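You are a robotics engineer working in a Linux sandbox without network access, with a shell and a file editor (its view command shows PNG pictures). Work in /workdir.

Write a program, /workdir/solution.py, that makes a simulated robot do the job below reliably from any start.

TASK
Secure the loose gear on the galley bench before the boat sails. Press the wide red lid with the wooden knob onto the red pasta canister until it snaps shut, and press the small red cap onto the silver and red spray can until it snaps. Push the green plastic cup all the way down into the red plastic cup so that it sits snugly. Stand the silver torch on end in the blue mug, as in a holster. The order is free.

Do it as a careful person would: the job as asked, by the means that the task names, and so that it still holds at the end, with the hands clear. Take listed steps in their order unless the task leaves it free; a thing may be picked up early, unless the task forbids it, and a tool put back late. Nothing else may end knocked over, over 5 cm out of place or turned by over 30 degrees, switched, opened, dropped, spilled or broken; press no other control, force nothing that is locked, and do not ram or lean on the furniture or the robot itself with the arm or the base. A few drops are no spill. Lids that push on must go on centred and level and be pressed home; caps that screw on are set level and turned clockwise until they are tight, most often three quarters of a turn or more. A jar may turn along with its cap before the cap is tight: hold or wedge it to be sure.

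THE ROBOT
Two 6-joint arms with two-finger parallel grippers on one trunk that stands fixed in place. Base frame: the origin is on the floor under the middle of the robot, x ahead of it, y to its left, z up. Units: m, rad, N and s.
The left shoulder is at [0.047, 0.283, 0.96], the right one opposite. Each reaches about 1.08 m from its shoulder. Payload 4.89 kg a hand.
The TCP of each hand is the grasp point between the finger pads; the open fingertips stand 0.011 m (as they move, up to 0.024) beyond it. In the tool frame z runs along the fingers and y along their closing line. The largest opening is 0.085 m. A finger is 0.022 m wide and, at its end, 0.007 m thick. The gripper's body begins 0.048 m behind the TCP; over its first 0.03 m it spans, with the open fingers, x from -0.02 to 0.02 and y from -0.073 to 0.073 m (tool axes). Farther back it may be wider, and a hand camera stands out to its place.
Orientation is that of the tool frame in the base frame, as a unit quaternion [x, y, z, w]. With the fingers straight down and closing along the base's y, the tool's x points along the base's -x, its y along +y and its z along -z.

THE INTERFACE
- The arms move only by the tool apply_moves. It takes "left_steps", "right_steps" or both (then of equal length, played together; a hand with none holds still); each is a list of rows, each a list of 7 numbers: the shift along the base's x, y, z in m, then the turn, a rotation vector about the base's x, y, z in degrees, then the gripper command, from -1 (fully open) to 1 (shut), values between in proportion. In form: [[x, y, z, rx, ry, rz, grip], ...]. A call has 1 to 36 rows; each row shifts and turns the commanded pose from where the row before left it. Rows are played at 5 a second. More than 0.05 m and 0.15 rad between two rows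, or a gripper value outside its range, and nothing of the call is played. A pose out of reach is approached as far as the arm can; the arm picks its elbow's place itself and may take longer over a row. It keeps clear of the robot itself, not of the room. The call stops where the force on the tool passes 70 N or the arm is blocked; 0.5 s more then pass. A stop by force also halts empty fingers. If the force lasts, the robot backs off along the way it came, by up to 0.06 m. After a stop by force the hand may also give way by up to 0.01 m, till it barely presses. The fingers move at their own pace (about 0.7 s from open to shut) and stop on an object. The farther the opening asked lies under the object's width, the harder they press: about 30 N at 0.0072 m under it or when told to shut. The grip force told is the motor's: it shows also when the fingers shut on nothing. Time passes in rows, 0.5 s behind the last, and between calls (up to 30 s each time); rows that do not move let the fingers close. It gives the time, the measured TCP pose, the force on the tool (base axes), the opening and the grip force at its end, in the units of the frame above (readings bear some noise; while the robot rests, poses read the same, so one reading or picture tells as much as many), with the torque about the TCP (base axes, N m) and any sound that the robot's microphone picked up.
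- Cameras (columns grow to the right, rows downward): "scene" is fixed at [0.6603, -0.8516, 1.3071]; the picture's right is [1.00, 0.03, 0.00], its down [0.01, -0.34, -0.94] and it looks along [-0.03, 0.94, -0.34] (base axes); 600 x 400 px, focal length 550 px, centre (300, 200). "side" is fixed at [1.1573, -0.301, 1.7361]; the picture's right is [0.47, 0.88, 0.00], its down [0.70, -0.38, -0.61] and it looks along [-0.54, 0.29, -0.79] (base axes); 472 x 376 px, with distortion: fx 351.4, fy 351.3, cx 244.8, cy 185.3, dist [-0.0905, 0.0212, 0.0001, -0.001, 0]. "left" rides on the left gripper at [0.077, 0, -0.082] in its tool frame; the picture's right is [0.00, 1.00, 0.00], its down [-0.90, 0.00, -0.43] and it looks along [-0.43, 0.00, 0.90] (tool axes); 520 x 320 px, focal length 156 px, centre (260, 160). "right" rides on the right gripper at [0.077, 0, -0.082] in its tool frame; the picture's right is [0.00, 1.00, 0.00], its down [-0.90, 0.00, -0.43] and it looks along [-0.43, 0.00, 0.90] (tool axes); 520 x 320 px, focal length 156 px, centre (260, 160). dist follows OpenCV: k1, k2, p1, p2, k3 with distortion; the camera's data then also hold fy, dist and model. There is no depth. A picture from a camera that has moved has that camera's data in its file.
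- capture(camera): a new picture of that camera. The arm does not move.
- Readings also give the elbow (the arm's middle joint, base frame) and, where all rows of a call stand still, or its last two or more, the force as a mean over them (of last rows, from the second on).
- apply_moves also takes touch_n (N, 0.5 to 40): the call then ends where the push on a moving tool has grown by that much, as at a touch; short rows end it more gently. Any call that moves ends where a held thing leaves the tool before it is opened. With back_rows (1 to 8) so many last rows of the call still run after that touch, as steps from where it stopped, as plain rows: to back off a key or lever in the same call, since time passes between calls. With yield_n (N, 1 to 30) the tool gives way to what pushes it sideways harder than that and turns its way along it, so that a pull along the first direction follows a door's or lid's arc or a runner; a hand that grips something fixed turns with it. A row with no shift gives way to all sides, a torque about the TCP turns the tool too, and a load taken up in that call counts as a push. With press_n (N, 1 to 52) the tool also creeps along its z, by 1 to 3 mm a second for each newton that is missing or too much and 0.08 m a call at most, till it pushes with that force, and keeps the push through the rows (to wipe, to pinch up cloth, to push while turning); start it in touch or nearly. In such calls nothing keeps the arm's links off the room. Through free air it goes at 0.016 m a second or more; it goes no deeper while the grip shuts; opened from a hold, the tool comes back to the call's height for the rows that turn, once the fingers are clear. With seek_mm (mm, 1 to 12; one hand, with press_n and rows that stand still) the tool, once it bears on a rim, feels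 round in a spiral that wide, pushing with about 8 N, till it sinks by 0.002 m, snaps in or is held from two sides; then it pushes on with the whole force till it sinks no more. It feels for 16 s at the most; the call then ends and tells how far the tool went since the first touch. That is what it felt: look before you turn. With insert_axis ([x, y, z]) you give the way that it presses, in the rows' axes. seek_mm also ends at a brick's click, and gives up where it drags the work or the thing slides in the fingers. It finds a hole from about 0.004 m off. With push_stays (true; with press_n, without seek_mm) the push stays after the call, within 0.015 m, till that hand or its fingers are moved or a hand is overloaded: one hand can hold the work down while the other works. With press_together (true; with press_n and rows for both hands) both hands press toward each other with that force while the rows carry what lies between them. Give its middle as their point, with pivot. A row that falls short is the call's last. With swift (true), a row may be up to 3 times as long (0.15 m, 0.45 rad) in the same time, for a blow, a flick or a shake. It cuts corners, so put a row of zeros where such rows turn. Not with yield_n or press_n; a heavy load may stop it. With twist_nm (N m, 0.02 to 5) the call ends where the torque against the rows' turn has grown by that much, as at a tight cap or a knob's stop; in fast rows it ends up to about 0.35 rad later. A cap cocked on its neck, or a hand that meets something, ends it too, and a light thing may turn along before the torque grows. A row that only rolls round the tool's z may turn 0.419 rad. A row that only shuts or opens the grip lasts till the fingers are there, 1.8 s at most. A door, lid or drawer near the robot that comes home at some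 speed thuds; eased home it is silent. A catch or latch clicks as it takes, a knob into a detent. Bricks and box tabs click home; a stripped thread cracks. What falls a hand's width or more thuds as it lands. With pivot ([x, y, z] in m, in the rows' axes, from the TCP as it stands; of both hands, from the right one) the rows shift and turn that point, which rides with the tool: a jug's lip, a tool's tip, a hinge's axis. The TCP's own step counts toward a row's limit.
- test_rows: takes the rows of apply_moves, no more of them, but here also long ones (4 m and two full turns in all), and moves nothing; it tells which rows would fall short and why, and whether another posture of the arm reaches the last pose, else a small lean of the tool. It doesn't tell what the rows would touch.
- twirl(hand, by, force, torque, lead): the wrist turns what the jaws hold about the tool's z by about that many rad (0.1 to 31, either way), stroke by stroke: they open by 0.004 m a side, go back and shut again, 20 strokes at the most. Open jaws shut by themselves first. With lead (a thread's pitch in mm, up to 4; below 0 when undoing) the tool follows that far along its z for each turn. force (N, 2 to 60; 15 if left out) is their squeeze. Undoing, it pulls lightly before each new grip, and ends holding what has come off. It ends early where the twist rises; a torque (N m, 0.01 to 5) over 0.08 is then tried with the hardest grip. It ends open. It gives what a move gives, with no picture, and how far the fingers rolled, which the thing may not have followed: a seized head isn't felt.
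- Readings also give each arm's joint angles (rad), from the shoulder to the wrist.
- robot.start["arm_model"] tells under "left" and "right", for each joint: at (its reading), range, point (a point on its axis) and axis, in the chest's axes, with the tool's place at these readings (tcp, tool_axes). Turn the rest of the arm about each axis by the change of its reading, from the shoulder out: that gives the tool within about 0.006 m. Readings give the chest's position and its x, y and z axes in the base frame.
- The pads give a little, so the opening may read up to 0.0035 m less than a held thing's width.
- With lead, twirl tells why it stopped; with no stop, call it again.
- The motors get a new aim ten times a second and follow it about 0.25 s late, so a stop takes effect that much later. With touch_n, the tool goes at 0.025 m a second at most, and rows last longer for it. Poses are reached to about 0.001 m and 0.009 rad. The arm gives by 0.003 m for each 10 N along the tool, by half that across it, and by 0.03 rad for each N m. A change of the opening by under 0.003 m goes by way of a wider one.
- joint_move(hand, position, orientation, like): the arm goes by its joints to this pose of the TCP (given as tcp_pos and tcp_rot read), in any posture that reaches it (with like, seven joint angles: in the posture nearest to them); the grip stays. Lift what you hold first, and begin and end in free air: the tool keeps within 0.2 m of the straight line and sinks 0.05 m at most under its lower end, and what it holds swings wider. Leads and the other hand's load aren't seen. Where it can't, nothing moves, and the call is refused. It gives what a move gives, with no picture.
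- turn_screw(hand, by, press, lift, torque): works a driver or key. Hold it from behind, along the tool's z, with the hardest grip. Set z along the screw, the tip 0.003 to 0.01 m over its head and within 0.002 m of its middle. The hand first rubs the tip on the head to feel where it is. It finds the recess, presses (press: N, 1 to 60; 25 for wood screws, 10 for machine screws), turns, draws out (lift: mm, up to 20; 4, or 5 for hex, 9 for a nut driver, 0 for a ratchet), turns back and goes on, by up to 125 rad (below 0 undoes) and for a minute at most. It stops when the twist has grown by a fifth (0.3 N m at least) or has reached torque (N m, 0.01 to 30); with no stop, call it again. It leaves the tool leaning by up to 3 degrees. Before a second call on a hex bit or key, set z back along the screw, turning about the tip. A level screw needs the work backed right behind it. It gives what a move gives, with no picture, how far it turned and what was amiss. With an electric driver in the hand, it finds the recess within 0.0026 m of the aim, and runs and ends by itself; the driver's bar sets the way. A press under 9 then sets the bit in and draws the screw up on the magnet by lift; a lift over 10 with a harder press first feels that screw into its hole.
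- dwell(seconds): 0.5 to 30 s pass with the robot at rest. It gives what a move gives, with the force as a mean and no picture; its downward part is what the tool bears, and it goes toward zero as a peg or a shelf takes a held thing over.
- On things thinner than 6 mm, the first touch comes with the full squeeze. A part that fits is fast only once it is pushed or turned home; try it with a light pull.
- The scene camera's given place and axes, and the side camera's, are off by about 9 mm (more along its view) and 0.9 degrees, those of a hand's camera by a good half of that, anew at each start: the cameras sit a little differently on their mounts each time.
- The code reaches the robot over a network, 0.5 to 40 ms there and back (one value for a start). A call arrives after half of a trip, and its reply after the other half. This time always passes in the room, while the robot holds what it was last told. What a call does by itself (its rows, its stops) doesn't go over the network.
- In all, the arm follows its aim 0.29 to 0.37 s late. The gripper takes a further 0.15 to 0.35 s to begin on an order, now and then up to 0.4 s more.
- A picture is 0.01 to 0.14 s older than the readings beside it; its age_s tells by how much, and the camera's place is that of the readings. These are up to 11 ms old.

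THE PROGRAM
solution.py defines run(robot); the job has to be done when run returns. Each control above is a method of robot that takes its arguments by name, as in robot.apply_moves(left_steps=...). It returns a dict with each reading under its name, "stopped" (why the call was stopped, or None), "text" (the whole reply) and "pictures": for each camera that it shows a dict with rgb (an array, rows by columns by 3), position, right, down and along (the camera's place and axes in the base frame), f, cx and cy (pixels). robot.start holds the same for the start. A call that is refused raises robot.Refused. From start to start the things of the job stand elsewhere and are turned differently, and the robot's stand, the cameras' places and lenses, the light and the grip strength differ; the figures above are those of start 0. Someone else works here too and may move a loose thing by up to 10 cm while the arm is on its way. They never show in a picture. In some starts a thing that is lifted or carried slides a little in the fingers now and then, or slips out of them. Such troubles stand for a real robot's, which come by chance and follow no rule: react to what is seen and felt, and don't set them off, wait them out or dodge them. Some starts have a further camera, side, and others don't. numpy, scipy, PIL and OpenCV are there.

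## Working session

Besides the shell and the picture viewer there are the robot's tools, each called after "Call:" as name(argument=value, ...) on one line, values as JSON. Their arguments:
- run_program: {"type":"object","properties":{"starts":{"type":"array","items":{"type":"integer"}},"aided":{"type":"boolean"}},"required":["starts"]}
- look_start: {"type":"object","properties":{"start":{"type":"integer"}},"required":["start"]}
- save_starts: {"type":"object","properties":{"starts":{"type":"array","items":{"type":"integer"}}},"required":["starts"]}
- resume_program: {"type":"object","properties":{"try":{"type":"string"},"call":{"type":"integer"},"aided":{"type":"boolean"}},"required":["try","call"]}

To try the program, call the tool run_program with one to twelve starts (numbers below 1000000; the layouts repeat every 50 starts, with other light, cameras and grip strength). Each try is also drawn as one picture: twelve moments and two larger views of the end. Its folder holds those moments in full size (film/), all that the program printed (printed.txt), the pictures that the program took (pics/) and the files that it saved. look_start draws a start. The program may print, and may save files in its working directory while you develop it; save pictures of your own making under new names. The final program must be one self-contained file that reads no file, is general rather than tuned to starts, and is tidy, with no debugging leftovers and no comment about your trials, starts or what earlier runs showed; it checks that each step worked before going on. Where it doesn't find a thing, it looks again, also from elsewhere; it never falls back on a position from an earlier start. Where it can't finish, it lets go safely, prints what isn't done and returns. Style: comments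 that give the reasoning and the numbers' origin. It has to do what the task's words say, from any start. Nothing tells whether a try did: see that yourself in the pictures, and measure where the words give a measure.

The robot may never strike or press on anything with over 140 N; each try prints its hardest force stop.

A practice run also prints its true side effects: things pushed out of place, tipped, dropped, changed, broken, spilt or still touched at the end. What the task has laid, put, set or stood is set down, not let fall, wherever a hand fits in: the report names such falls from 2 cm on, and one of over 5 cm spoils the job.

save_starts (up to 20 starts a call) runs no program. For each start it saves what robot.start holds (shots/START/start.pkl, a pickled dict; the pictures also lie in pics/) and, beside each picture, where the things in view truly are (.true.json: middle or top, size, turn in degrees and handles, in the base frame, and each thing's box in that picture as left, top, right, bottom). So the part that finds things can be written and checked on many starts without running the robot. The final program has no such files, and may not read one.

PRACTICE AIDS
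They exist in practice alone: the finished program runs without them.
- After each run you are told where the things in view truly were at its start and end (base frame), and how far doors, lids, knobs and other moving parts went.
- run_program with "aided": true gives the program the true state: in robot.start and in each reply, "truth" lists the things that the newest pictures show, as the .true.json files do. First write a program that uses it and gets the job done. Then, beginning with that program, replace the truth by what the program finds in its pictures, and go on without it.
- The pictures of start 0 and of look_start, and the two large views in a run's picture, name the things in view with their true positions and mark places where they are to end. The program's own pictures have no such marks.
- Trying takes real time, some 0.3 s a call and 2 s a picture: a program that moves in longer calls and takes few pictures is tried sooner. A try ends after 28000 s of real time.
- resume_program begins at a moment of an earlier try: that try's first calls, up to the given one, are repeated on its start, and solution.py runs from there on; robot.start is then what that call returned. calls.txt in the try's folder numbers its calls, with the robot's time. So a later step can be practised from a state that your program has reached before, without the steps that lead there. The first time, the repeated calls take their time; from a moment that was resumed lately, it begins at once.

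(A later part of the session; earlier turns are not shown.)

```bash
cd /workdir; cat src/50_bench.py src/60_galley.py
```

```text
# ---------------------------------------------------------------- finding one's way about the bench

# In the order in which they are sought: each one found is masked out for those that look like it.
KINDS = [GREEN_CUP, CANISTER, LID, MUG, RED_CUP, CAP, CAN, TORCH]
WHOLE_BENCH = (0.42, -0.6), (1.1, 0.68)       # as far as the arms reach
LIKELY, SURE = 0.35, 0.5                      # worth a closer look; not reached by any look-alike
# Poses of the right hand that show its half of the bench from all sides; the left mirrors them.
SURVEY = np.array([(0.60, -0.22, 1.22, 0, 0), (0.84, -0.20, 1.15, 0, 0.26), (0.66, -0.40, 1.12, -1.3, -0.26),
                   (0.70, -0.17, 1.12, 1.3, 0), (0.62, -0.24, 1.13, 2.6, -0.35)])
PARKED = np.array([0.38, -0.55, 1.25, 0, 0])


def for_hand(hand, pose):
    return pose * [1, -1, 1, -1, 1] if hand == "left" else pose


class Bench:
    """What is known of the bench, and how the arms move and look about on it."""

    def __init__(self, robot):
        self.robot = robot
        self.arms = [Arm(robot, hand) for hand in HANDS]
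        self.things = {}              # by kind: where it was last seen; held and lost things are left out
        self.lost = {}                # by kind: where to begin looking for it
        self.views = {}               # by kind: pictures that show it where it is now
        self.rounds = 0               # how often the whole bench was looked over
        self.clutter = None
        self.cloth = None             # where the dish cloth lay at first

    @property
    def holder(self):
        return next((arm for arm in self.arms if arm.held), None)

    def other(self, arm):
        return self.arms[1 - self.arms.index(arm)]

    def costs(self, arm, poses, opening=None, held=None, handled=()):
        return strain(arm.hand, poses, arm.opening if opening is None else opening, self.things.values(),
                      self.clutter, held or arm.held, handled)

    def go(self, arm, goal):
        """Takes the arm to a pose through free air, with the other parked unless loaded; gives whether it could."""
        corners = route(arm.hand, arm.pose, goal, lambda poses: self.costs(arm, poses))
        if corners is None:
            return False
        if not self.other(arm).held:
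            self.park(self.other(arm))
        arm.move(*corners)
        return True

    def travel(self, arm, goal):
        if not self.go(arm, goal):
            raise Trouble(f"the {arm.hand} arm has no clear way")

    def park(self, arm):
        parked = for_hand(arm.hand, PARKED)
        if np.linalg.norm(arm.tcp - parked[:3]) > 0.02:
            corners = route(arm.hand, arm.pose, parked, lambda poses: self.costs(arm, poses))
            if corners is None:
                raise Trouble(f"the {arm.hand} arm has no clear way back")
            arm.move(*corners)

    def rise(self, arm, height):
        arm.move(highest(arm.hand, arm.pose, height))

    def about(self, arm, tcp, tool):
        """The things that can hide one another, with the arm's load as it is at this pose."""
        return [*self.things.values(), *([arm.held.moved(tool, tcp)] if arm.held else [])]

    def shown(self, arm, thing, pose):
        """How many points of a thing's outline the arm's camera would see from a pose."""
        tcp, tool = pose[:3], tool_axes(pose)
        return len(Sight(arm.camera, tcp, tool, arm.opening, self.about(arm, tcp, tool)).shows(thing)[0])

    def look(self, arm):
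        picture = self.robot.capture(camera=arm.hand)["pictures"][arm.hand]
        return View(arm.camera, picture, arm.opening, self.about(arm, arm.tcp, arm.tool))

    def look_at(self, arm, thing, height, turns, count):
        """Pictures of a thing from so many sides, with the TCP at a height and one of these (yaw, lean)."""
        poses = np.array([(*(thing.middle + away * level(way))[:2], height, *turn_)
                          for way, away, turn_ in product(YAWS[::3], (0.07, 0.12, 0.18), turns)])
        costs = self.costs(arm, poses)
        poses, costs = poses[costs < 3], costs[costs < 3]
        rays = poses[:, :3] + tool_axes(poses) @ arm.camera.place - thing.middle
        merits = [self.shown(arm, thing, pose) for pose in poses] / dot(rays, rays) ** 0.25 / (1 + costs)
        views = []
        for pose in poses[peaks(unit(rays), merits, count + 2, 0.6)]:
            if len(views) < count and self.go(arm, pose):
                views.append(self.look(arm))
        return views

    def look_all_round(self):
        """Pictures of the whole bench, each time from somewhat different places."""
        aside = 0.06 * min(self.rounds, 1) * level(2.4 * self.rounds)
        self.rounds += 1
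        views = []
        for arm in [self.holder] if self.holder else self.arms:
            for pose in SURVEY:
                pose = for_hand(arm.hand, pose + [*aside, 0, 0])
                pose[2] = max(pose[2], arm.safe_height)
                if arm.held:
                    pose[4] = arm.pose[4]
                if self.go(arm, pose):
                    views.append(self.look(arm))
        return views

    def survey(self):
        """Finds the things, and by them how the cameras sit on the hands."""
        views, cameras = self.look_all_round(), [arm.camera for arm in self.arms]
        # A wrong guess or two is outvoted here, and the true cameras then tell right from wrong.
        painted = [kind for kind in KINDS if kind.painted]
        guesses = [thing for kind in painted for thing in standing(kind, views, *WHOLE_BENCH)[:1]]
        fit(guesses, views, cameras=cameras, reaches=(8, 6, 4, 3, 2))
        for kind in KINDS:
            self.find(kind, views, *WHOLE_BENCH)
            for view in views:
                view.things = list(self.things.values())
        fitted = fit(self.things.values(), views, cameras=cameras, reaches=(3, 2, 2))
        self.things = {thing.kind: thing for thing, _ in fitted}
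        self.clutter = Clutter(views, list(self.things.values()))
        self.cloth = cloth_place(views, *WHOLE_BENCH)

    def find(self, kind, views, low, high):
        """Seeks a thing between two corners of the bench: as it is kept, fallen over, or on its target."""
        job = next((job for job in JOBS if job.kind is kind), None)
        rivals = [thing for thing in self.things.values() if thing.kind is not kind and thing.foot[2] < BENCH + 0.03]
        ways = [lying, standing] if kind is TORCH else [standing, lying]
        best, sureness = None, LIKELY
        for way in ways if job and self.clutter else ways[:1]:      # only what was handled can have fallen over
            for candidate in way(kind, views, low, high) if sureness < SURE else ():
                if any(rival.distance(candidate.middle) < 0.01 for rival in rivals):
                    continue
                thing, sure = best_of([candidate], views)
                if thing and self.clutter:                # what was there all along is a look-alike
                    sure -= 0.2 * np.mean(self.clutter.top(thing.surface()) > BENCH + 0.02)
                if sure > sureness:
                    best, sureness = thing, sure
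        if job and job.target in self.things and sureness < SURE:
            thing, sure = best_of(perched(kind, self.things[job.target], job.seat, views), views, LOOSE)
            if sure > sureness and covering(thing, views) > 0.5:
                best = thing
        if best:
            self.note(best, views)
        return best is not None

    def note(self, thing, views=()):
        self.things[thing.kind], self.views[thing.kind] = thing, list(views)
        self.lost.pop(thing.kind, None)

    def lose(self, kind):
        self.lost[kind] = self.things.pop(kind).middle

    def locate(self, kind):
        """Finds a lost thing, first round its last place and then on the whole bench; gives whether it did."""
        if kind in self.lost:
            place = self.lost.pop(kind)
            arm = self.holder or self.arms[int(place[1] < 0)]
            turns = [arm.pose[3:]] if arm.held else list(product(YAWS[::9], (0, 0.45)))
            views = self.look_at(arm, Thing(kind, np.append(place[:2], BENCH), UP), arm.safe_height, turns, 3)
            if views:                 # it may have been moved by 0.1 m, or have rolled somewhat farther
                self.find(kind, views, place[:2] - 0.16, place[:2] + 0.16)
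        if kind not in self.things:
            views = self.look_all_round()
            return bool(views) and self.find(kind, views, *WHOLE_BENCH)
        return True

    def confirm(self, kind, view, freedom=ON_BENCH):
        """Checks in a new picture that a thing is still there, and betters its place."""
        thing = self.things[kind]
        if len(view.shows(thing)[0]) < 30:
            return
        views = [view] + [v for v in self.views[kind] if np.linalg.norm(v.eye - thing.middle) < 0.3]
        if abs(thing.axis[2]) < 0.2:
            # A lying thing's long sides fit just as well when it is shifted along them or turned round.
            thing = refit(thing, [laid(kind, thing.middle + shift * thing.axis, bearing(thing.axis) + flip)
                                  for shift, flip in product(np.arange(-0.06, 0.061, 0.005), (0, np.pi))], [view])[0]
        (thing, support), = fit([thing], [view], freedom)
        if support < 0.4:
            self.lose(kind)
            raise Trouble(f"the {kind.name} is not where it was")
        # Older pictures help only if the thing has not been moved since.
        views = [v for v in views if v is view or fit([thing], [v], 0 * ON_BENCH, reaches=(2,))[0][1] > 0.4]
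        self.note(fit([thing], views, freedom, reaches=(3, 2, 2))[0][0], views)

    def measure_load(self, arm, view):
        """Sees whether the load has slid or swung in the fingers."""
        if arm.emptied:
            raise Trouble(f"the {arm.held.kind.name} has slipped out of the fingers")
        load, (x, y, z) = arm.load, arm.tool.T
        # Between the pads it can only swing about the closing line and slide across it, mostly down.
        freedom = block_diag([0.004 * x, 0.001 * y, 0.004 * z], [0.01 * x, 0.06 * y, 0.01 * z])
        swings = [turn(angle * y) for angle in np.radians(np.arange(-42, 43, 6))]
        slides = [aside * np.cross(y, UP) - down * UP
                  for aside, down in product((-0.008, 0, 0.008), np.arange(-0.015, 0.066, 0.005))]
        poses = [load.moved(swing, arm.tcp - swing @ arm.tcp + slide) for swing, slide in product(swings, slides)]
        seen, sure = refit(load, poses, [view], freedom)
        # The grasp itself tells the place better than one picture does, unless that differs by over 4 mm.
        if sure > LIKELY and max(np.linalg.norm(seen.at(h) - load.at(h)) for h in (0, load.kind.height)) > 0.004:
            arm.hold(seen)

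    def resting_places(self, kind, near):
        """Ways to stand or lay a thing on free parts of the bench, behind its rail; the nearest first."""
        places = grid((0.62, -0.45), (0.92, 0.46), 0.04, BENCH).reshape(-1, 3)
        others = [thing for thing in self.things.values() if thing.kind is not kind]
        for place in sorted(places, key=lambda place: np.linalg.norm((place - near)[:2])):
            ways = [laid(kind, place, yaw) for yaw in YAWS[::3]] if kind is TORCH else [Thing(kind, place, UP)]
            for thing in ways:
                points = thing.surface()
                if (self.clutter.top(points).max() <= BENCH
                        and all(other.distance(points, with_handle=True).min() > 0.03 for other in others)):
                    yield thing


# ---------------------------------------------------------------- the work

EASY = 1.5                # a plan with less strain is not worth a regrasp


class Galley(Bench):
    """The steps of the work."""

    def __init__(self, robot):
        super().__init__(robot)
        self.home = set()             # the jobs whose thing was heard or felt to go home
        self.presses = 0              # how often the present job's thing was pressed since it was put on
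        self.puts = 0                 # how often it was brought toward its seat in the present grasp
        self.failed = []              # the grasps that met something on the way in, or came up empty

    def seat(self, job):
        """The job's thing as it is to end."""
        return Thing(job.kind, self.things[job.target].at(job.seat), UP)

    def on_target(self, job, thing):
        """Whether the thing's foot is on or in the target."""
        if job.target not in self.things:
            return False
        offset = thing.foot - self.seat(job).foot
        return np.linalg.norm(offset[:2]) < 0.03 and -0.015 < offset[2] < job.target.height - job.seat + 0.015

    def headroom(self, job, goal):
        """How far above its goal a load is clear, even if it slides as far as it can and still be held."""
        rim = job.target.height - job.seat if self.on_target(job, goal) else 0
        return rim + max(0.025, job.kind.height - job.hold)

    def placing_costs(self, job, arm, held, goal):
        """What it costs, at each of the placings, to bring the load to a goal and let go of it."""
        poses = placings(held, goal)
        handled = [goal] + ([self.things[job.target]] if self.on_target(job, goal) else [])
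        costs = sum(share * self.costs(arm, raised(poses, lift), job.opening, held, handled)
                    for share, lift in ((1, 0), (0.5, self.headroom(job, goal))))
        # Leaning the other way, the camera sees less of what lies below the load.
        return costs + 0.3 * poses[:, 4] ** 2 + 0.3 * ramp(-poses[:, 4], 0.3, 1.0) * goal.upright

    def choose(self, job, thing, goal):
        """The least strain with which the thing is brought to a goal, and the arm and the grasp for that."""
        poses = grasps(job, thing)
        bias = 0.3 * poses[:, 4] ** 2
        for failed in self.failed:    # shun its closing line and its lean
            if np.linalg.norm(failed[:3] - thing.at(job.hold)) < 0.04:
                bias += np.cos(poses[:, 3] - failed[3]) ** 2 * np.cos(poses[:, 4] - failed[4]) ** 4
        options = [(np.inf, None, None)]
        for arm in self.arms:
            taking = sum(share * self.costs(arm, raised(poses, lift), job.opening, handled=[thing])
                         for share, lift in ((1, 0), (0.3, 0.05), (0.3, 0.11)))
            taking += bias + 0.02 * np.abs(np.nan_to_num(posture(arm.hand, poses)[0][:, 5]))
            putting = {}              # it depends only on how the thing lies in the fingers
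            for pose, cost in zip(poses[np.isfinite(taking)], taking[np.isfinite(taking)]):
                held = in_tool(thing, pose)
                key = tuple(np.round(held.axis[::2], 2))
                if key not in putting:
                    putting[key] = self.placing_costs(job, arm, held, goal).min()
                options.append((cost + putting[key], arm, pose))
        return min(options, key=lambda option: option[0])

    def fetch(self, job):
        """Picks the thing up for its seat.  Where that is awkward, it is first put in a better place."""
        thing = self.things[job.kind]
        cost, arm, grasp = self.choose(job, thing, self.seat(job))
        detour, least = None, cost - 0.5
        for rest in islice(self.resting_places(job.kind, thing.middle), 60):
            if cost < EASY or least < EASY:
                break
            onward = self.choose(job, rest, self.seat(job))[0]
            there, *how = self.choose(job, thing, rest) if onward < least else [np.inf]
            if there + onward < least:
                detour, least = (*how, rest), there + onward
        if detour:
            arm, grasp, rest = detour
            self.take(job, arm, grasp)
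            self.set_down(job, arm, rest)
            cost, arm, grasp = self.choose(job, rest, self.seat(job))
        if np.isinf(cost):
            raise Trouble(f"no grasp brings the {job.kind.name} to the {job.target.name}")
        self.take(job, arm, grasp)

    def take(self, job, arm, grasp):
        self.close_on(job, arm, grasp)
        self.home.discard(job)
        self.presses = self.puts = 0
        self.rise(arm, arm.tcp[2] + self.headroom(job, arm.load))
        self.measure_load(arm, self.look(arm))

    def close_on(self, job, arm, grasp):
        """Takes hold of the thing, looking at it again on each stage of the way down."""
        planned = self.things[job.kind]
        clear = planned.surface()[:, 2].max() - grasp[2] + 0.026      # the fingertips are then above it
        self.failed.append(grasp)     # till it has proved good
        arm.set_opening(job.opening)
        self.travel(arm, highest(arm.hand, raised(grasp, clear + 0.012), grasp[2] + clear + 0.07))
        for lift in (clear + 0.012, 0, 0):
            self.confirm(job.kind, self.look(arm))
            thing, pose = self.things[job.kind], grasp.copy()
            pose[:3] += thing.at(job.hold) - planned.at(job.hold)
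            pose[3] += np.cross(planned.axis, thing.axis)[2]
            if np.linalg.norm((pose - grasp)[:3]) > 0.025 or thing.axis @ planned.axis < 0.95:
                self.failed.pop()
                raise Trouble(f"the {job.kind.name} needs another grasp")
            if np.linalg.norm(raised(pose, lift)[:3] - arm.tcp) > 0.001:
                arm.move(raised(pose, lift), guard=4)
        if not arm.clasp(self.things[job.kind], job.width):
            self.lose(job.kind)
            raise Trouble(f"the fingers did not close on the {job.kind.name}")
        self.failed.pop()
        del self.things[job.kind]

    def best_placing(self, job, arm, goal):
        """The number of the placing that suits the arm best, or None."""
        rolls = posture(arm.hand, np.vstack([arm.pose, placings(arm.held, goal)]))[0][:, 5]
        costs = self.placing_costs(job, arm, arm.held, goal) + 0.02 * np.abs(np.nan_to_num(rolls[1:] - rolls[0]))
        return costs.argmin() if np.isfinite(costs.min()) else None

    def set_down(self, job, arm, rest):
        """Carries the load to a resting place and sets it down there."""
        way = self.best_placing(job, arm, rest)
        if way is None:
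            raise Trouble(f"the {job.kind.name} can't be set down there")
        for lift in (0.06, 0.025):
            self.travel(arm, raised(placings(arm.held, rest)[way], lift))
            self.measure_load(arm, self.look(arm))
        self.lower(job, arm, rest)

    def lower(self, job, arm, rest):
        """Lowers the load the last 0.025 m onto the bench, by touch."""
        if not arm.push(0.04, 2.5, 0.0015):
            raise Trouble(f"the {job.kind.name} did not meet the bench")
        self.let_go(job, arm, rest)

    def put_back(self, job, arm, near=None):
        """Frees the hand of a load that it can't bring home."""
        for rest in self.resting_places(job.kind, arm.load.middle if near is None else near):
            if self.best_placing(job, arm, rest) is not None:
                return self.set_down(job, arm, rest)
        raise Trouble(f"there is no room for the {job.kind.name}")

    def put(self, job, arm, just_found):
        """Brings the load over its seat, looks at it and, unless just found, at the target, and lowers it home."""
        way, lift = self.best_placing(job, arm, self.seat(job)), self.headroom(job, self.seat(job))
        self.puts += 1
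        if way is None or self.puts > 3:
            self.put_back(job, arm)
            raise Trouble(f"this grasp doesn't bring the {job.kind.name} to the {job.target.name}")

        def above(height):
            return raised(placings(arm.held, self.seat(job))[way], height)

        # Where the load would hide half the target from right above, look from beside it first.
        if not just_found and self.shown(arm, self.things[job.target], above(lift)) < 100:
            for view in self.look_at(arm, self.things[job.target], above(lift + 0.01)[2], [above(0)[3:]], 1):
                self.measure_load(arm, view)
                self.confirm(job.target, view)
        self.travel(arm, above(lift))
        view = self.look(arm)
        self.measure_load(arm, view)
        if not just_found:
            self.confirm(job.target, view)

        over_rim = job.target.height - job.seat + 0.01
        arm.heard = ""
        with suppress(Touch):         # as when the lid has tipped sideways on its round knob
            arm.settle(above(lift))
            arm.settle(above(over_rim))
            arm.push(over_rim - 0.005, 4, 0.004)          # gently, to 5 mm above the seat
            if job.fit == "snap" and self.shortfall(job, arm) > job.lead:
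                arm.seek()
        if self.shortfall(job, arm) > job.lead and "snap" not in arm.heard:
            self.rise(arm, above(lift)[2])
            self.put_back(job, arm)   # the bench sets it straight for a new grasp
            raise Trouble(f"the {job.kind.name} met the {job.target.name} too early")
        self.push_home(job, arm)

    def shortfall(self, job, arm):
        """How far the load is above its seat."""
        return arm.load.foot[2] - self.seat(job).foot[2]

    def push_home(self, job, arm):
        """Pushes the load onto its seat and lets go of it.  A cup that stops short is pushed twice as hard."""
        for force in (job.push, 2 * job.push) if job.fit == "snug" else (job.push,):
            if not arm.push(max(self.shortfall(job, arm), 0) + 0.012, force, 0.001) and "snap" not in arm.heard:
                self.lose(job.target)
                raise Trouble(f"the {job.kind.name} did not meet the {job.target.name}")
            if "snap" in arm.heard if job.fit == "snap" else self.shortfall(job, arm) < 0.002:
                self.home.add(job)
                break
        self.let_go(job, arm, self.seat(job))

    def let_go(self, job, arm, thing):
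        """Opens before it lifts, or the fingers would pull a lid off again."""
        arm.set_opening(job.opening)
        arm.held = None
        self.note(thing)
        self.rise(arm, max(thing.surface()[:, 2].max(), arm.tcp[2]) + 0.05)

    def push_again(self, job):
        """Takes hold of the cup where it sits and pushes it on.  Fingertips on its thin rim would tip it over."""
        cost, arm, grasp = self.choose(job, self.things[job.kind], self.seat(job))
        if np.isinf(cost):
            raise Trouble(f"the {job.kind.name} is out of reach")
        self.close_on(job, arm, grasp)
        self.presses += 1
        self.push_home(job, arm)

    def press(self, job):
        """Presses a lid home with the fingertips, which can't slide as the grip can."""
        opening, height = job.tips
        seat = Thing(job.kind, np.append(self.things[job.kind].at(height)[:2], self.seat(job).foot[2]), UP)
        poses = np.array([(*seat.at(height), yaw, lean) for yaw, lean in product(YAWS, LEANS)])
        tool = tool_axes(poses)
        # Leaning fingers meet it with their lower corners.
        poses[:, :3] -= finger_reach(opening) * tool[..., 2] + 0.011 * np.sign(poses[:, 4:].round(3)) * tool[..., 0]
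        costs = np.array([self.costs(arm, poses, opening, handled=[seat, self.things[job.target]])
                          + 2 * poses[:, 4] ** 2 - 0.02 * np.cos(poses[:, 3] - arm.pose[3])
                          + 0.1 * np.linalg.norm(arm.tcp - seat.foot) for arm in self.arms])
        if np.isinf(costs.min()):
            raise Trouble(f"the {job.kind.name} is out of reach")
        hand, way = np.unravel_index(costs.argmin(), costs.shape)
        arm, pose = self.arms[hand], poses[way]
        clear = self.things[job.kind].surface()[:, 2].max() - seat.at(height)[2] + 0.015
        arm.set_opening(opening)
        self.travel(arm, raised(pose, clear + 0.03))
        arm.settle(raised(pose, clear))
        arm.heard = ""
        self.presses += 1
        arm.push(clear + 0.004, 3, 0.003)
        met = arm.push(arm.tcp[2] - pose[2] + 0.012, job.push + 5 * self.presses, 0.001)
        if met and ("snap" in arm.heard or arm.tcp[2] < pose[2] + 0.002):
            self.home.add(job)
        self.rise(arm, pose[2] + clear + 0.025)

    def inspect(self, job):
        """Looks from two sides at the target, and at how the thing sits on it."""
        seat = self.seat(job)
        arm = min(self.arms, key=lambda arm: np.linalg.norm(arm.tcp - seat.foot))
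        views = self.look_at(arm, seat, seat.at(job.kind.height)[2] + 0.05, [arm.pose[3:], (0, 0), (0, 0.45)], 2)
        if not views:
            raise Trouble(f"the {job.target.name} can't be looked at")
        # The press may have shifted the pair.
        target = self.things[job.target]
        shifts = grid((-0.03, -0.03), (0.031, 0.031), 0.005, 0).reshape(-1, 3)
        target, sure = refit(target, [target.moved(np.eye(3), shift) for shift in shifts], views)
        if sure < 0.25:
            self.lose(job.kind)
            self.lose(job.target)
            raise Trouble(f"the {job.target.name} is not where it was")
        self.note(target, views)
        thing, sure = best_of(perched(job.kind, target, job.seat, views), views, LOOSE)
        if sure < 0.25 or covering(thing, views) < 0.5:
            self.lose(job.kind)
            raise Trouble(f"the {job.kind.name} is not on the {job.target.name}")
        self.note(thing, views)

    def sits(self, job, aside, high, tilt):
        """Whether the thing, as last seen, is within these bounds of its seat at the level of the target's top."""
        if job.kind not in self.things:
            return False
        thing, rim = self.things[job.kind], job.target.height - job.seat
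        offset = thing.at(rim) - self.seat(job).at(rim)
        return np.linalg.norm(offset[:2]) < aside and -0.015 < offset[2] < high and thing.axis[2] > np.cos(tilt)

    def done(self, job):
        """The torch may stand anywhere on the mug's floor; the others must be home by ear or touch, and look it."""
        if job.fit == "loose":
            return self.sits(job, 0.03, 0.015, 0.5)
        return job in self.home and self.sits(job, 0.007, 0.005, 0.1)

    def do(self, job):
        """One attempt at a job, from wherever it stands; gives whether it is then done."""
        if self.clutter is None:
            self.survey()
        just_found = self.holder and job.target not in self.things
        for kind in [job.target, *([] if self.holder else [job.kind]), *self.lost]:
            if not self.locate(kind) and kind in (job.kind, job.target):
                raise Trouble(f"the {kind.name} is not to be seen")
        if self.done(job):
            return True
        # What its target already guides needs only a press; lifting it might take the target along.
        # But a lid that two presses don't bring home is put on anew.
        guided = self.sits(job, 0.01, job.lead + 0.004, 0.25) or self.sits(job, 0.03, job.lead / 2, 0.25)
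        if guided and job.fit == "snap" and self.presses < 2:
            self.press(job)
        elif guided and job.fit == "snug":
            self.push_again(job)
        else:
            if not self.holder:
                self.fetch(job)
            self.put(job, self.holder, just_found)
        self.inspect(job)
        return self.done(job)

    def recover(self, job):
        """After trouble, lets things come to rest, sees what the hands still hold, and gets them clear."""
        reading = self.robot.dwell(seconds=1.0)
        for arm in self.arms:
            arm.reading = reading
            if arm.held and arm.emptied:
                self.lost[job.kind], arm.held = arm.load.middle, None
            if arm.held is None and arm.grip > 0.9:
                arm.set_opening(job.opening)
            self.rise(arm, arm.safe_height)

    def finish(self, job):
        """Works at a job till it is done or plainly can't be; gives whether it is."""
        self.presses = 0
        for attempt in range(10):
            try:
                if attempt:
                    self.recover(job)
                if self.do(job):
                    return True
                if job.fit == "snug" and self.presses:
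                    return False      # something is in the way, and more force won't help
            except (Trouble, self.robot.Refused) as trouble:
                print(f"Beginning again: {trouble}.")
        for _ in range(2):
            with suppress(Trouble, self.robot.Refused):
                self.recover(job)
                if self.holder:
                    self.put_back(job, self.holder)
        if self.holder:               # as a last resort, lower it onto whatever lies below
            arm = self.holder
            with suppress(Trouble, self.robot.Refused):
                arm.push(arm.tcp[2] - BENCH, 2.5, 0.005)
                self.let_go(job, arm, arm.load)
            arm.held = None
        return False
```

```bash
cd /workdir; cat src/70_cloth.py src/80_run.py; cat dev/ev.py dev/sub.py; cat build.sh
```

```text
# ---------------------------------------------------------------- the dish cloth
#
# The cloth can catch on the foot of a cup that stands on it, and come up with it.  It then holds
# fast against a straight pull, but peels off when it is drawn up along the wall.  That would swing
# a cup held across its rim, so meanwhile it is held by its wall, with the palm just over the rim.

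BY_WALL = replace(JOBS[-1], hold=0.058, width=0.005, opening=0.02)
# The cup in the tool frame: with its wall between the open fingers, and once they have set that sloping wall upright.
WALL_GRASP = Thing(GREEN_CUP, np.array([0, -0.032, BY_WALL.hold]), -UP)
WALL_HOLD = Thing(GREEN_CUP, np.array([0, -0.026, 0.055]), unit(np.array([0, -0.077, -1])))
# Poses of a right hand with the cup.  At the first, the cloth and both hands are over the bench and
# above the capped can; at the second, the bare cup is just above that and out of the other arm's way.
PEELING, ASIDE = np.array([0.6, -0.28, 1.35, np.radians(105), 0]), np.array([0.63, -0.5, 1.13, np.pi / 2, 0])
HANGING = Thing(HEAP, np.array([0, 0, 0.14]), -UP)        # a cloth that is stuck at the palm, in the tool frame
# Where to pinch the hanging cloth: how far below the cup's foot, and how far beyond its axis.  The
# shallow ones come first, as cloth that reaches the palm can get stuck between the finger links.
PINCHES = [(0.11, -0.02), (0.09, -0.01), (0.11, -0.005), (0.08, 0.0), (0.11, 0.01), (0.09, 0.025), (0.06, 0.01)]


def pinched(arm):
    """Whether the shut fingers have cloth between them: one layer reads 0.0013 m, none under 0.0004."""
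    return arm.opening > 0.0008


class ClothCare(Galley):
    """The same work, with care for a dish cloth that comes up with the green cup."""

    def __init__(self, robot):
        super().__init__(robot)
        self.caught = False           # whether the cloth hangs on the cup
        self.heap = None              # once it has been disturbed: where it was left
        self.pinches = list(PINCHES)  # those that are left to try

    @property
    def near_arm(self):
        return self.arms[int(self.cloth[1] < 0)]

    def take(self, job, arm, grasp):
        """A cup that brings the cloth along goes straight back, before that folds up under it."""
        super().take(job, arm, grasp)
        cup = Thing(job.kind, np.append(arm.load.foot[:2], BENCH), UP)
        on_cloth = self.cloth is not None and self.heap is None and np.linalg.norm(cup.foot - self.cloth) < 0.12
        if job.kind is GREEN_CUP and on_cloth and not cloth_stayed(cup.foot, self.views[job.kind], [self.look(arm)]):
            self.caught, self.heap = True, self.cloth
        if self.caught and self.pinches:
            if arm.load.upright and self.wall_grasp(cup) is not None:
                self.lower(job, arm, cup)
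            raise Trouble("the dish cloth has caught on the green cup")

    def do(self, job):
        if self.caught and self.pinches:
            self.take_by_wall(job)
        if self.holder and self.holder.width == BY_WALL.width:
            self.free_cup(self.holder)
        return super().do(job)

    def confirm(self, kind, view):
        """On rucked cloth the cup may stand high and askew."""
        super().confirm(kind, view, LOOSE if kind is GREEN_CUP and self.caught else ON_BENCH)

    def resting_places(self, kind, near):
        """A cup keeps clear of the freed cloth, and of the place that this is to go back to."""
        taken = [self.cloth, self.heap] if kind is GREEN_CUP and self.heap is not None and not self.caught else []
        return (rest for rest in super().resting_places(kind, near)
                if all(np.linalg.norm(rest.foot - place) > 0.15 for place in taken))

    def placing_costs(self, job, arm, held, goal):
        """A hand that holds the cup by its wall is partly inside it, and needn't keep clear of it."""
        if held is arm.held and arm.width == BY_WALL.width:
            return sum(self.costs(arm, raised(placings(held, goal), lift)) for lift in (0, 0.06))
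        return super().placing_costs(job, arm, held, goal)

    def let_go(self, job, arm, thing):
        """Let go of, the cup's wall slopes again: the outer finger must make way for its rim."""
        if arm.width == BY_WALL.width:
            job = BY_WALL
            arm.set_opening(job.opening)
            arm.move(arm.pose + np.append(0.006 * arm.tool[:, 1], [0, 0]))
        super().let_go(job, arm, thing)

    def wall_grasp(self, cup):
        """The easiest pose with the standing cup's wall between the near arm's fingers, or None."""
        others = [thing for thing in self.things.values() if thing.kind is not GREEN_CUP]
        poses = placings(WALL_GRASP, Thing(GREEN_CUP, cup.foot, UP))
        costs = sum(strain(self.near_arm.hand, raised(poses, lift), BY_WALL.opening, others, self.clutter)
                    for lift in (0, 0.04, 0.08))
        costs += sum(np.linalg.norm((poses - failed)[:, :3], axis=1) < 0.02 for failed in self.failed)
        return poses[costs.argmin()] if cup.upright and np.isfinite(costs.min()) else None

    def take_by_wall(self, job):
        """Where the cup doesn't stand right for that, the usual grasp first brings it to a better place."""
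        arm = self.holder
        if arm and arm.width != BY_WALL.width:
            for rest in self.resting_places(GREEN_CUP, arm.load.foot):
                if self.wall_grasp(rest) is not None and self.best_placing(job, arm, rest) is not None:
                    self.set_down(job, arm, rest)
                    break
        if not self.holder and self.locate(GREEN_CUP):
            arm, grasp = self.near_arm, self.wall_grasp(self.things[GREEN_CUP])
            if grasp is not None:
                self.close_on(BY_WALL, arm, grasp)
                arm.held = WALL_HOLD

    def free_cup(self, arm):
        """Has the other hand peel the cloth off and lay it down, then stands the cup where both arms reach it."""
        helper, stuck = self.other(arm), False
        if self.caught and self.pinches:
            self.travel(arm, for_hand(arm.hand, PEELING))
        while self.caught and self.pinches:
            self.measure_load(arm, self.look(arm))
            if self.peel(helper, arm.load.foot, *self.pinches.pop(0)):
                self.caught = False
                arm.follow(arm.path([for_hand(arm.hand, ASIDE)]))
                stuck = not self.lay_cloth(helper)
        try:
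            if stuck:
                helper.held = HANGING
                self.travel(helper, for_hand(helper.hand, raised(ASIDE, 0.17)))
            if not self.caught:       # a cup that is carried low doesn't bounce far if it slips
                self.go(arm, for_hand(arm.hand, raised(ASIDE, -0.14)))
            self.put_back(BY_WALL, arm, near=np.array([0.7, 0, BENCH]))
            if stuck:
                self.free_hand(helper)
        finally:
            helper.held = None

    def free_hand(self, arm):
        """Has the other hand peel off a cloth that is stuck in this one, as off the cup."""
        self.travel(arm, for_hand(arm.hand, PEELING))
        if any(self.peel(self.other(arm), arm.load.foot + 0.1 * UP, *pinch) for pinch in PINCHES):
            arm.held = None
            self.lay_cloth(self.other(arm))

    def peel(self, arm, foot, down, beyond):
        """Pinches the cloth below the cup's foot and draws it up; gives whether it came off in the fingers."""
        yaw = self.other(arm).pose[3] + np.pi

        def beside(out, up):
            """The hand faces the cup.  Below it, it points down a little, which keeps the wrist up."""
            return np.array([*(foot - out * level(yaw) + up * UP), yaw, np.radians(70 + 20 * ramp(up, -0.06, 0))])

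        def draw_out():
            """Gives whether the cloth came taut."""
            return arm.follow(arm.path([beside(0.2, arm.tcp[2] - foot[2])]), touch_n=4) is not None

        touching = 0.052              # the foot's radius and the fingertips' reach
        arm.set_opening(FULL_OPENING)
        self.travel(arm, beside(0.16, -down))
        with suppress(Trouble):
            arm.move(beside(-beyond, -down), guard=8)
            arm.set_opening(0)
            if pinched(arm):
                arm.move(beside(0.6 * down, -0.06), beside(max(0.8 * down, 0.07), -0.005), guard=40)
                draw_out()
                # The cloth swings round the foot's edge, and then takes some 0.13 m and 30 N to peel off.
                length = (foot - arm.tcp) @ level(yaw) - touching
                rising = [beside(np.interp(up, (0.17, 0.3), (0.085, 0.13)), up)       # clear of the other hand
                          for up in (0.85 * length, 0.17, length + 0.16)]
                arm.move(beside(max(touching + 0.65 * length, 0.085), 0.6 * length), *rising, guard=40)
                # The hand then ends farther from the foot than the cloth is long.
                if not draw_out() and pinched(arm):
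                    return True
        arm.set_opening(FULL_OPENING)
        arm.move(beside(0.2, arm.tcp[2] - foot[2]))
        return False

    def low_over(self, arm, place):
        """The easiest pose for pinching the cloth or laying it down at a place, with steep fingers, or None."""
        poses = np.array([(*(place + 0.04 * UP), yaw, lean) for yaw, lean in product(YAWS, LEANS) if abs(lean) < 0.55])
        costs = sum(self.costs(arm, raised(poses, lift), 0.06) for lift in (0, 0.08, 0.16))
        costs += 3 * poses[:, 4] ** 2 - 0.1 * np.cos(poses[:, 3] - arm.pose[3])
        return poses[costs.argmin()] if np.isfinite(costs.min()) else None

    def lay_cloth(self, arm):
        """Lays the pinched cloth where it lay, or as near as this arm gets; gives whether the hand is rid of it."""
        for place in chain([self.cloth], (rest.foot for rest in self.resting_places(HEAP, self.cloth))):
            pose = self.low_over(arm, place)
            if pose is not None and self.go(arm, highest(arm.hand, pose, arm.tcp[2])):
                self.heap = place
                arm.push(arm.tcp[2] - pose[2], 3, 0.01)
                break
        arm.set_opening(0.06)
        self.rise(arm, arm.safe_height)
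        arm.set_opening(0)
        stuck = pinched(arm)
        arm.set_opening(0.06)
        return not stuck

    def find_heap(self, arm):
        """Seeks the cloth round where it was left, and then on the whole bench."""
        views = self.look_at(arm, Thing(HEAP, self.heap, UP), BENCH + 0.26, [(0, 0.2), (-1.5, 0.2), (1.5, 0.2)], 2)
        place = cloth_place(views, self.heap[:2] - 0.25, self.heap[:2] + 0.25, self.clutter) if views else None
        return cloth_place(self.look_all_round(), *WHOLE_BENCH, self.clutter) if place is None else place

    def tidy_cloth(self):
        """Shifts the cloth till its middle is back in place; gives whether it is.

        A heap's true middle can be 0.02 m from where it looks to be, so the bound begins tight and ends at 0.03.
        """
        arm = self.near_arm
        for near_enough in (0.008, 0.012, 0.015, 0.02, 0.03, 0.03):
            with suppress(Trouble, self.robot.Refused):
                for each in self.arms:
                    each.set_opening(0.06)
                    self.rise(each, each.safe_height)
                place = self.find_heap(arm)
                if place is not None and np.linalg.norm(place - self.cloth) < near_enough:
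                    return True
                # Still caught on the cup, it would pull that over.
                cup = self.things.get(GREEN_CUP)
                if place is None or self.caught and (cup is None or cup.distance(place) < 0.15):
                    return False
                self.heap = place
                for picker in (arm, self.other(arm)):
                    pose = self.low_over(picker, place)
                    if pose is not None and self.go(picker, raised(pose, 0.08)):
                        self.shift_cloth(picker)
                        break
                else:
                    return False
        return False

    def shift_cloth(self, arm):
        """Pinches up the heap below the hand, and takes it toward its old place."""
        arm.push(0.12, 3, 0.004)
        self.rise(arm, arm.tcp[2] + 0.007)                # the fingertips reach farther as they shut
        arm.set_opening(0)
        self.rise(arm, BENCH + 0.08)
        if pinched(arm):
            self.lay_cloth(arm)


def run(robot):
    galley = ClothCare(robot)
    for job in JOBS:
        if not galley.finish(job):
            print(f"Not done: {job.text}.")
    if galley.heap is not None and not galley.tidy_cloth():
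        print("Not done: put the dish cloth, which came up with the green cup, back in its place.")
    for arm in galley.arms:
        with suppress(Trouble, robot.Refused):            # the hands touch nothing already
            galley.rise(arm, arm.safe_height)
import sys,glob,pickle,time,copy,warnings,numpy as np
exec(''.join(open(f).read() for f in sorted(glob.glob('/workdir/src/*.py'))))
np.set_printoptions(precision=2,suppress=True,linewidth=200)
sys.path.insert(0,'/workdir/dev'); import vis0
K=dict(green=GREEN_CUP,canister=CANISTER,lid=LID,mug=MUG,red=RED_CUP,cap=CAP,can=CAN,torch=TORCH)
def truth_things(T): return {k:laid(TORCH,p,p[2]+np.pi) if k=='torch' else Thing(K[k],np.append(p[:2],BENCH),UP) for k,p in T.items()}
def load(d):
    V0,T=vis0.load(d); L=pickle.load(open(d+'/log.pkl','rb')); M={}; things=[]
    def mk(e):
        h=e['cam'];r=e['read']
        if h not in M: M[h]=Camera(e['pic'],np.array(r[h+'_tcp_pos']),Rotation.from_quat(r[h+'_tcp_rot']).as_matrix())
        v=View(M[h],e['pic'],r[h+'_gripper_width'],things); v.tag=e['tag']; v.hand=h; v.rgb=e['pic']['rgb']; return v
    return [mk(e) for e in L],truth_things(T),M
def draw(v,things,sc=2,mask=False):
    im=v.rgb[:,:,::-1].copy()
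    if mask: im[v.clear()==0,0]=150
    im=cv2.resize(im,None,fx=sc,fy=sc,interpolation=cv2.INTER_CUBIC)
    for t in things:
        P,uv,out=v.shows(t)
        for u in uv[::2]: cv2.circle(im,tuple(np.round((u+.5)*sc-.5).astype(int)),1,(0,255,0),-1)
    return im
class Run:
    def __init__(s,d):
        d=sorted(glob.glob('/workdir/runs/'+d+'*'))[-1]; s.log=pickle.load(open(d+'/log.pkl','rb')); s.state={}
        if isinstance(s.log,tuple): s.log,s.state=s.log
        r=s.rep(0); s.cams={h:Camera(r['pictures'][h],np.array(r[h+'_tcp_pos']),Rotation.from_quat(r[h+'_tcp_rot']).as_matrix()) for h in HANDS}
        if s.state:
            for st in s.state.values(): s.cams[st['hand']].error=st['err'].copy()
    def rep(s,i):
        r=dict(s.log[i][2])
        if r.get('pictures'): r['pictures']={c:{**p,'rgb':cv2.imdecode(p['rgb'],1)} for c,p in r['pictures'].items()}
        return r
    def view(s,i):
        h=s.log[i][1]['camera']; pic=s.rep(i)['pictures'][h]; j=i
        while s.log[j][0]=='capture': j-=1
        names={k.name:k for k in KINDS}; st=s.state.get(i,{})
        v=View(s.cams[h],pic,s.log[j][2][h+'_gripper_width'],[Thing(names[n],f,a) for n,f,a in st.get('things',[])]); v.rgb=pic['rgb']; v.truth=s.log[i][2].get('truth'); v.hand=h
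        v.get=lambda k:[t for t in v.things if t.kind is k][0]
        return v
def sub(f,a,b):
    import glob
    f=glob.glob('/workdir/src/%s*'%f)[0] if f[0].isdigit() else '/workdir/'+f
    s=open(f).read(); assert s.count(a)==1,(f,a,s.count(a)); open(f,'w').write(s.replace(a,b))
#!/bin/bash
cd /workdir; cat src/*.py > solution.py
[ "$1" = final ] || cat dev/trace.py >> solution.py
python3 -m pyflakes solution.py 2>/dev/null | head; python3 -c "import ast;ast.parse(open('solution.py').read())"; wc -l solution.py
```

```bash
cd /workdir; cat src/10_things.py; grep -n "class Clutter" -A70 src/20_vision.py; grep -n "def cloth_place" -A50 src/20_vision.py; ls -d */ | head -30; ls tries 2>/dev/null | tail -15
```

```text
# ---------------------------------------------------------------- the things

class Kind:
    """A solid of revolution.  All its measures are given in mm and kept in m.

    The profile lists (height, radius) from the foot up.  The outline borders on the colour
    up to the height painted.  creases are the profile's corners that show as a line whenever
    they face the camera.  A handle stands out that far, on any side.
    """

    def __init__(self, name, profile, colour, painted=1000, creases=(), handle=0):
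        self.name, self.colour, self.creases = name, colour, creases
        self.painted, self.handle = painted / 1000, handle / 1000
        self.z, self.r = np.array(profile, float).T / 1000
        self.height, self.radius = self.z[-1], self.r.max()
        # Outward normals (axial, radial) of the foot, each band of the wall and the top.
        walls = unit(np.c_[-np.diff(self.r), np.diff(self.z)])
        self.normals = np.vstack([[-1, 0], walls, [1, 0]])


# The profiles are the things' own measures, as their outlines give them from close by.
CUP_PROFILE = [(0, 26), (4, 28.7), (100, 36.4)]
CANISTER = Kind("pasta canister", [(0, 51), (2, 52.8), (135, 52.5)], "red", painted=134, creases=(2,))
LID = Kind("canister lid", [(0, 54.7), (14, 54.8), (19, 50), (26, 5), (32, 5), (35, 9.5), (39, 10.5), (43, 7)],
           "red", painted=20)
CAN = Kind("spray can", [(0, 32), (125.5, 31.9), (138, 26.6), (146, 16), (150, 15.7), (150.1, 8), (161, 7.7)],
           "silver", painted=0, creases=(1, 4))
CAP = Kind("spray can cap", [(0, 31.7), (41, 31.8), (46, 28)], "red")
RED_CUP = Kind("red cup", CUP_PROFILE, "red", creases=(2,))
GREEN_CUP = Kind("green cup", CUP_PROFILE, "green", creases=(2,))
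MUG = Kind("blue mug", [(0, 37), (5, 40), (78, 42.4)], "blue", painted=77, creases=(2,), handle=33)
TORCH = Kind("torch", [(0, 21.5), (40, 21.5), (62, 14), (166, 14)], "silver", painted=0)
HEAP = Kind("dish cloth", [(0, 45), (40, 45)], "blue")            # the bulk of it, once it has been lifted


@dataclass
class Thing:
    kind: Kind
    foot: np.ndarray      # middle of the foot (of the torch: of its lens)
    axis: np.ndarray      # unit vector from the foot to the top

    def at(self, height):
        return self.foot + height * self.axis

    @property
    def middle(self):
        return self.at(self.kind.height / 2)

    @property
    def upright(self):
        return self.axis[2] > 0.9

    def moved(self, rotation, shift):
        """The same thing after x -> rotation @ x + shift."""
        return Thing(self.kind, rotation @ self.foot + shift, rotation @ self.axis)

    def distance(self, points, with_handle=False):
        """Distance of points from the surface, negative inside; hollows count as solid."""
        offset = points - self.foot
        z = offset @ self.axis
        radial = np.sqrt(np.maximum(dot(offset, offset) - z * z, 0.0))
        beside = radial - np.interp(z, self.kind.z, self.kind.r) - with_handle * self.kind.handle
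        beyond = np.maximum(-z, z - self.kind.height)
        return np.hypot(np.maximum(beside, 0), np.maximum(beyond, 0)) + np.minimum(np.maximum(beside, beyond), 0)

    def surface(self):
        """Rings of points on the wall, at most 0.03 apart."""
        heights = np.linspace(0, self.kind.height, 2 + int(self.kind.height / 0.03))
        ring = level(np.arange(12) * np.pi / 6) @ Rotation.align_vectors([self.axis], [UP])[0].as_matrix().T
        return np.vstack([self.at(h) + np.interp(h, self.kind.z, self.kind.r) * ring for h in heights])


def laid(kind, place, yaw):
    """A thing on its side with its middle over the place and its top toward the yaw."""
    # It rests on the line that touches its profile on both sides of its middle.
    slopes = np.linspace(-0.15, 0.15, 61)
    heights = np.max(kind.r - slopes[:, None] * (kind.z - kind.height / 2), axis=1)
    axis = unit(level(yaw) + slopes[heights.argmin()] * UP)
    return Thing(kind, np.append(place[:2], BENCH + heights.min()) - kind.height / 2 * axis, axis)


def outline(kind, feet, axes, eye, gap):
    """The outlines that an eye sees of many placements of a kind, a point about every gap.

    Gives, for each point: the placement's index, the point's height on the thing, the point,
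    and the outward normal of the plane through the eye and the outline there.
    """
    to_eye = eye - feet
    above = dot(to_eye, axes)[:, None]
    toward = to_eye - above * axes
    away = np.maximum(np.linalg.norm(toward, axis=1), 1e-6)[:, None]
    toward = toward / away
    parts = []      # height, radius, angle from the eye's side, tangent (axial, radial, round), shown

    # A corner of the profile is on the outline where only one of its two faces is seen.
    # Tangents run counterclockwise as the eye sees them.
    for i, (z, r) in enumerate(zip(kind.z, kind.r)):
        lower, upper = kind.normals[i], kind.normals[i + 1]
        if lower[1] * upper[0] - lower[0] * upper[1] < 0:
            continue                                     # a groove hides behind its faces
        count = max(4, int(2 * np.pi * r / gap))
        phi = (np.arange(count) + 0.5) * 2 * np.pi / count
        sees_lower, sees_upper = (n[1] * (away * np.cos(phi) - r) + n[0] * (above - z) > 0 for n in (lower, upper))
        shown = (sees_lower != sees_upper) | (sees_lower & (i in kind.creases))
        parts.append((z, r, phi, 0.0, 0.0, np.where(sees_lower, -1.0, 1.0), shown))
    # A band of the wall is on the outline along the two lines where the sight grazes it.
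    for i, (nz, nr) in enumerate(kind.normals[1:-1]):
        dz, dr = kind.z[i + 1] - kind.z[i], kind.r[i + 1] - kind.r[i]
        count = int(round(dz / gap))
        share = (np.arange(count) + 0.5) / max(count, 1)
        cosine = (kind.r[i] - nz * (above - kind.z[i]) / nr) / away
        for side in (1, -1):
            parts.append((kind.z[i] + share * dz, kind.r[i] + share * dr, side * np.arccos(np.clip(cosine, -1, 1)),
                          side * dz, side * dr, 0.0, np.abs(cosine) < 1))
    *columns, shown = (np.concatenate(c, axis=1) for c in zip(*(np.broadcast_arrays(*p) for p in parts)))
    which = np.nonzero(shown)[0]
    z, r, phi, axial, radial, around = (column[shown][:, None] for column in columns)
    axis, toward, beside = axes[which], toward[which], np.cross(axes, toward)[which]
    cos, sin = np.cos(phi), np.sin(phi)
    outward = cos * toward + sin * beside
    points = feet[which] + z * axis + r * outward
    tangents = axial * axis + radial * outward + around * (cos * beside - sin * toward)
    normals = np.cross(unit(points - eye), unit(tangents))
    # A line that runs along the sight is short in the picture, so its points are thinned out.
    kept = np.arange(len(points)) * 0.618 % 1 < 2 * np.linalg.norm(normals, axis=1)
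    return which[kept], z[kept, 0], points[kept], normals[kept]


369:class Clutter:
370-    """Where things other than the job's may stand on the bench, and how high.
371-
372-    The bench is free where the pictures show it bare, or agree on a flat pattern like the
373-    cloth's.  What is dark or hidden counts as clutter too, so it is shunned, not forbidden.
374-    """
375-
376-    CELL, LOW, HIGH = 0.004, (0.1, -0.9), (1.3, 0.9)
377-
378-    def __init__(self, views, things):
379-        floor = grid(self.LOW, self.HIGH, self.CELL, BENCH)
380-        seen, bare, patterns = [], [], []
381-        for view in views:
382-            pixels = view.project(floor)
383-            brightness = pick(view.tones[..., 0], pixels)
384-            seen.append(pick(view.clear(things), pixels) * view.sees(floor))
385-            bare.append(seen[-1] * pick(view.bare, pixels))
386-            patterns.append(seen[-1] * (blur(brightness, 1.0) - blur(brightness, 3.0)))
387-        votes, everyone = 0, sum(patterns)
388-        for plain, own in zip(bare, patterns):
389-            rest = everyone - own
390-            agreement = blur(own * rest, 3.0) / np.sqrt(blur(own * own, 3.0) * blur(rest * rest, 3.0) + 1e-8)
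391-            votes = votes + (plain | (agreement > 0.75))
392-        taken = votes <= 0.4 * sum(seen)
393-        for thing in things:                   # these are known better, and will move
394-            taken &= thing.distance(floor + 0.01 * UP, with_handle=True) > 0.03
395-        # The dish rack is the tallest clutter within reach; the bottles stand along the back.
396-        ahead = floor[..., 0]
397-        self.heights = ndimage.median_filter(taken, 7) * np.where(ahead < 1.04, 0.12, 0.26)
398-        # Near the robot there is only the low rail of the bench's edge, and then its own stand.
399-        self.heights[ahead < 0.6] = 0.01
400-        self.heights[ahead < 0.25] = 0.26
401-        self.heights = ndimage.maximum_filter(self.heights, 7)
402-
403-    def top(self, points):
404-        return BENCH + pick(self.heights.T, (points[..., :2] - self.LOW) / self.CELL)
405-
406-
341:def cloth_place(views, low, high, clutter=None):
342-    """The middle of the largest checked patch between two corners of the bench, or None.
343-
344-    Given the clutter, it seeks a low heap, not wholly on what stood there before: the bowl's rim is blue too.
345-    """
346-    floor = grid(low, high, 0.003, BENCH + 0.012 if clutter else BENCH)
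347-    patches = ndimage.label(blur(checks(views, floor)[0], 4) > 0.05)[0]
348-    sizes = np.bincount(patches.ravel(), minlength=2)
349-    if clutter:
350-        sizes *= np.bincount(patches.ravel(), (clutter.top(floor) < BENCH + 0.02).ravel(), minlength=2) > 0.25 * sizes
351-    if sizes[1:].max() < 900:         # a seventh of the cloth, which is 0.24 m square
352-        return None
353-    patch = floor[patches == 1 + sizes[1:].argmax()][:, :2]
354-    if clutter:
355-        return np.append(patch.mean(axis=0), BENCH)
356-    # Things may stand on the spread cloth, and its far and right edges are half a check short of dark ones.
357-    hull = cv2.moments(cv2.convexHull(patch.astype(np.float32)))
358-    return np.array([hull["m10"] / hull["m00"] + 0.007, hull["m01"] / hull["m00"] - 0.007, BENCH])
359-
360-
361-def cloth_stayed(place, before, after):
362-    """Whether the checks round a place are the same in earlier and later pictures."""
363-    floor = grid(place[:2] - 0.09, place[:2] + 0.09, 0.003, BENCH)
364-    (old, seen), (new, still_seen) = checks(before, floor), checks(after, floor)
365-    old, new = (blur(plan, 0.7)[seen & still_seen] for plan in (old, new))
366-    return unit(old) @ unit(new) > 0.9
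367-
368-
369-class Clutter:
370-    """Where things other than the job's may stand on the bench, and how high.
371-
372-    The bench is free where the pictures show it bare, or agree on a flat pattern like the
373-    cloth's.  What is dark or hidden counts as clutter too, so it is shunned, not forbidden.
374-    """
375-
376-    CELL, LOW, HIGH = 0.004, (0.1, -0.9), (1.3, 0.9)
377-
378-    def __init__(self, views, things):
379-        floor = grid(self.LOW, self.HIGH, self.CELL, BENCH)
380-        seen, bare, patterns = [], [], []
381-        for view in views:
382-            pixels = view.project(floor)
383-            brightness = pick(view.tones[..., 0], pixels)
384-            seen.append(pick(view.clear(things), pixels) * view.sees(floor))
385-            bare.append(seen[-1] * pick(view.bare, pixels))
386-            patterns.append(seen[-1] * (blur(brightness, 1.0) - blur(brightness, 3.0)))
387-        votes, everyone = 0, sum(patterns)
388-        for plain, own in zip(bare, patterns):
389-            rest = everyone - own
390-            agreement = blur(own * rest, 3.0) / np.sqrt(blur(own * own, 3.0) * blur(rest * rest, 3.0) + 1e-8)
391-            votes = votes + (plain | (agreement > 0.75))
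dev/
pics/
runs/
shots/
src/
start0/
v/
```

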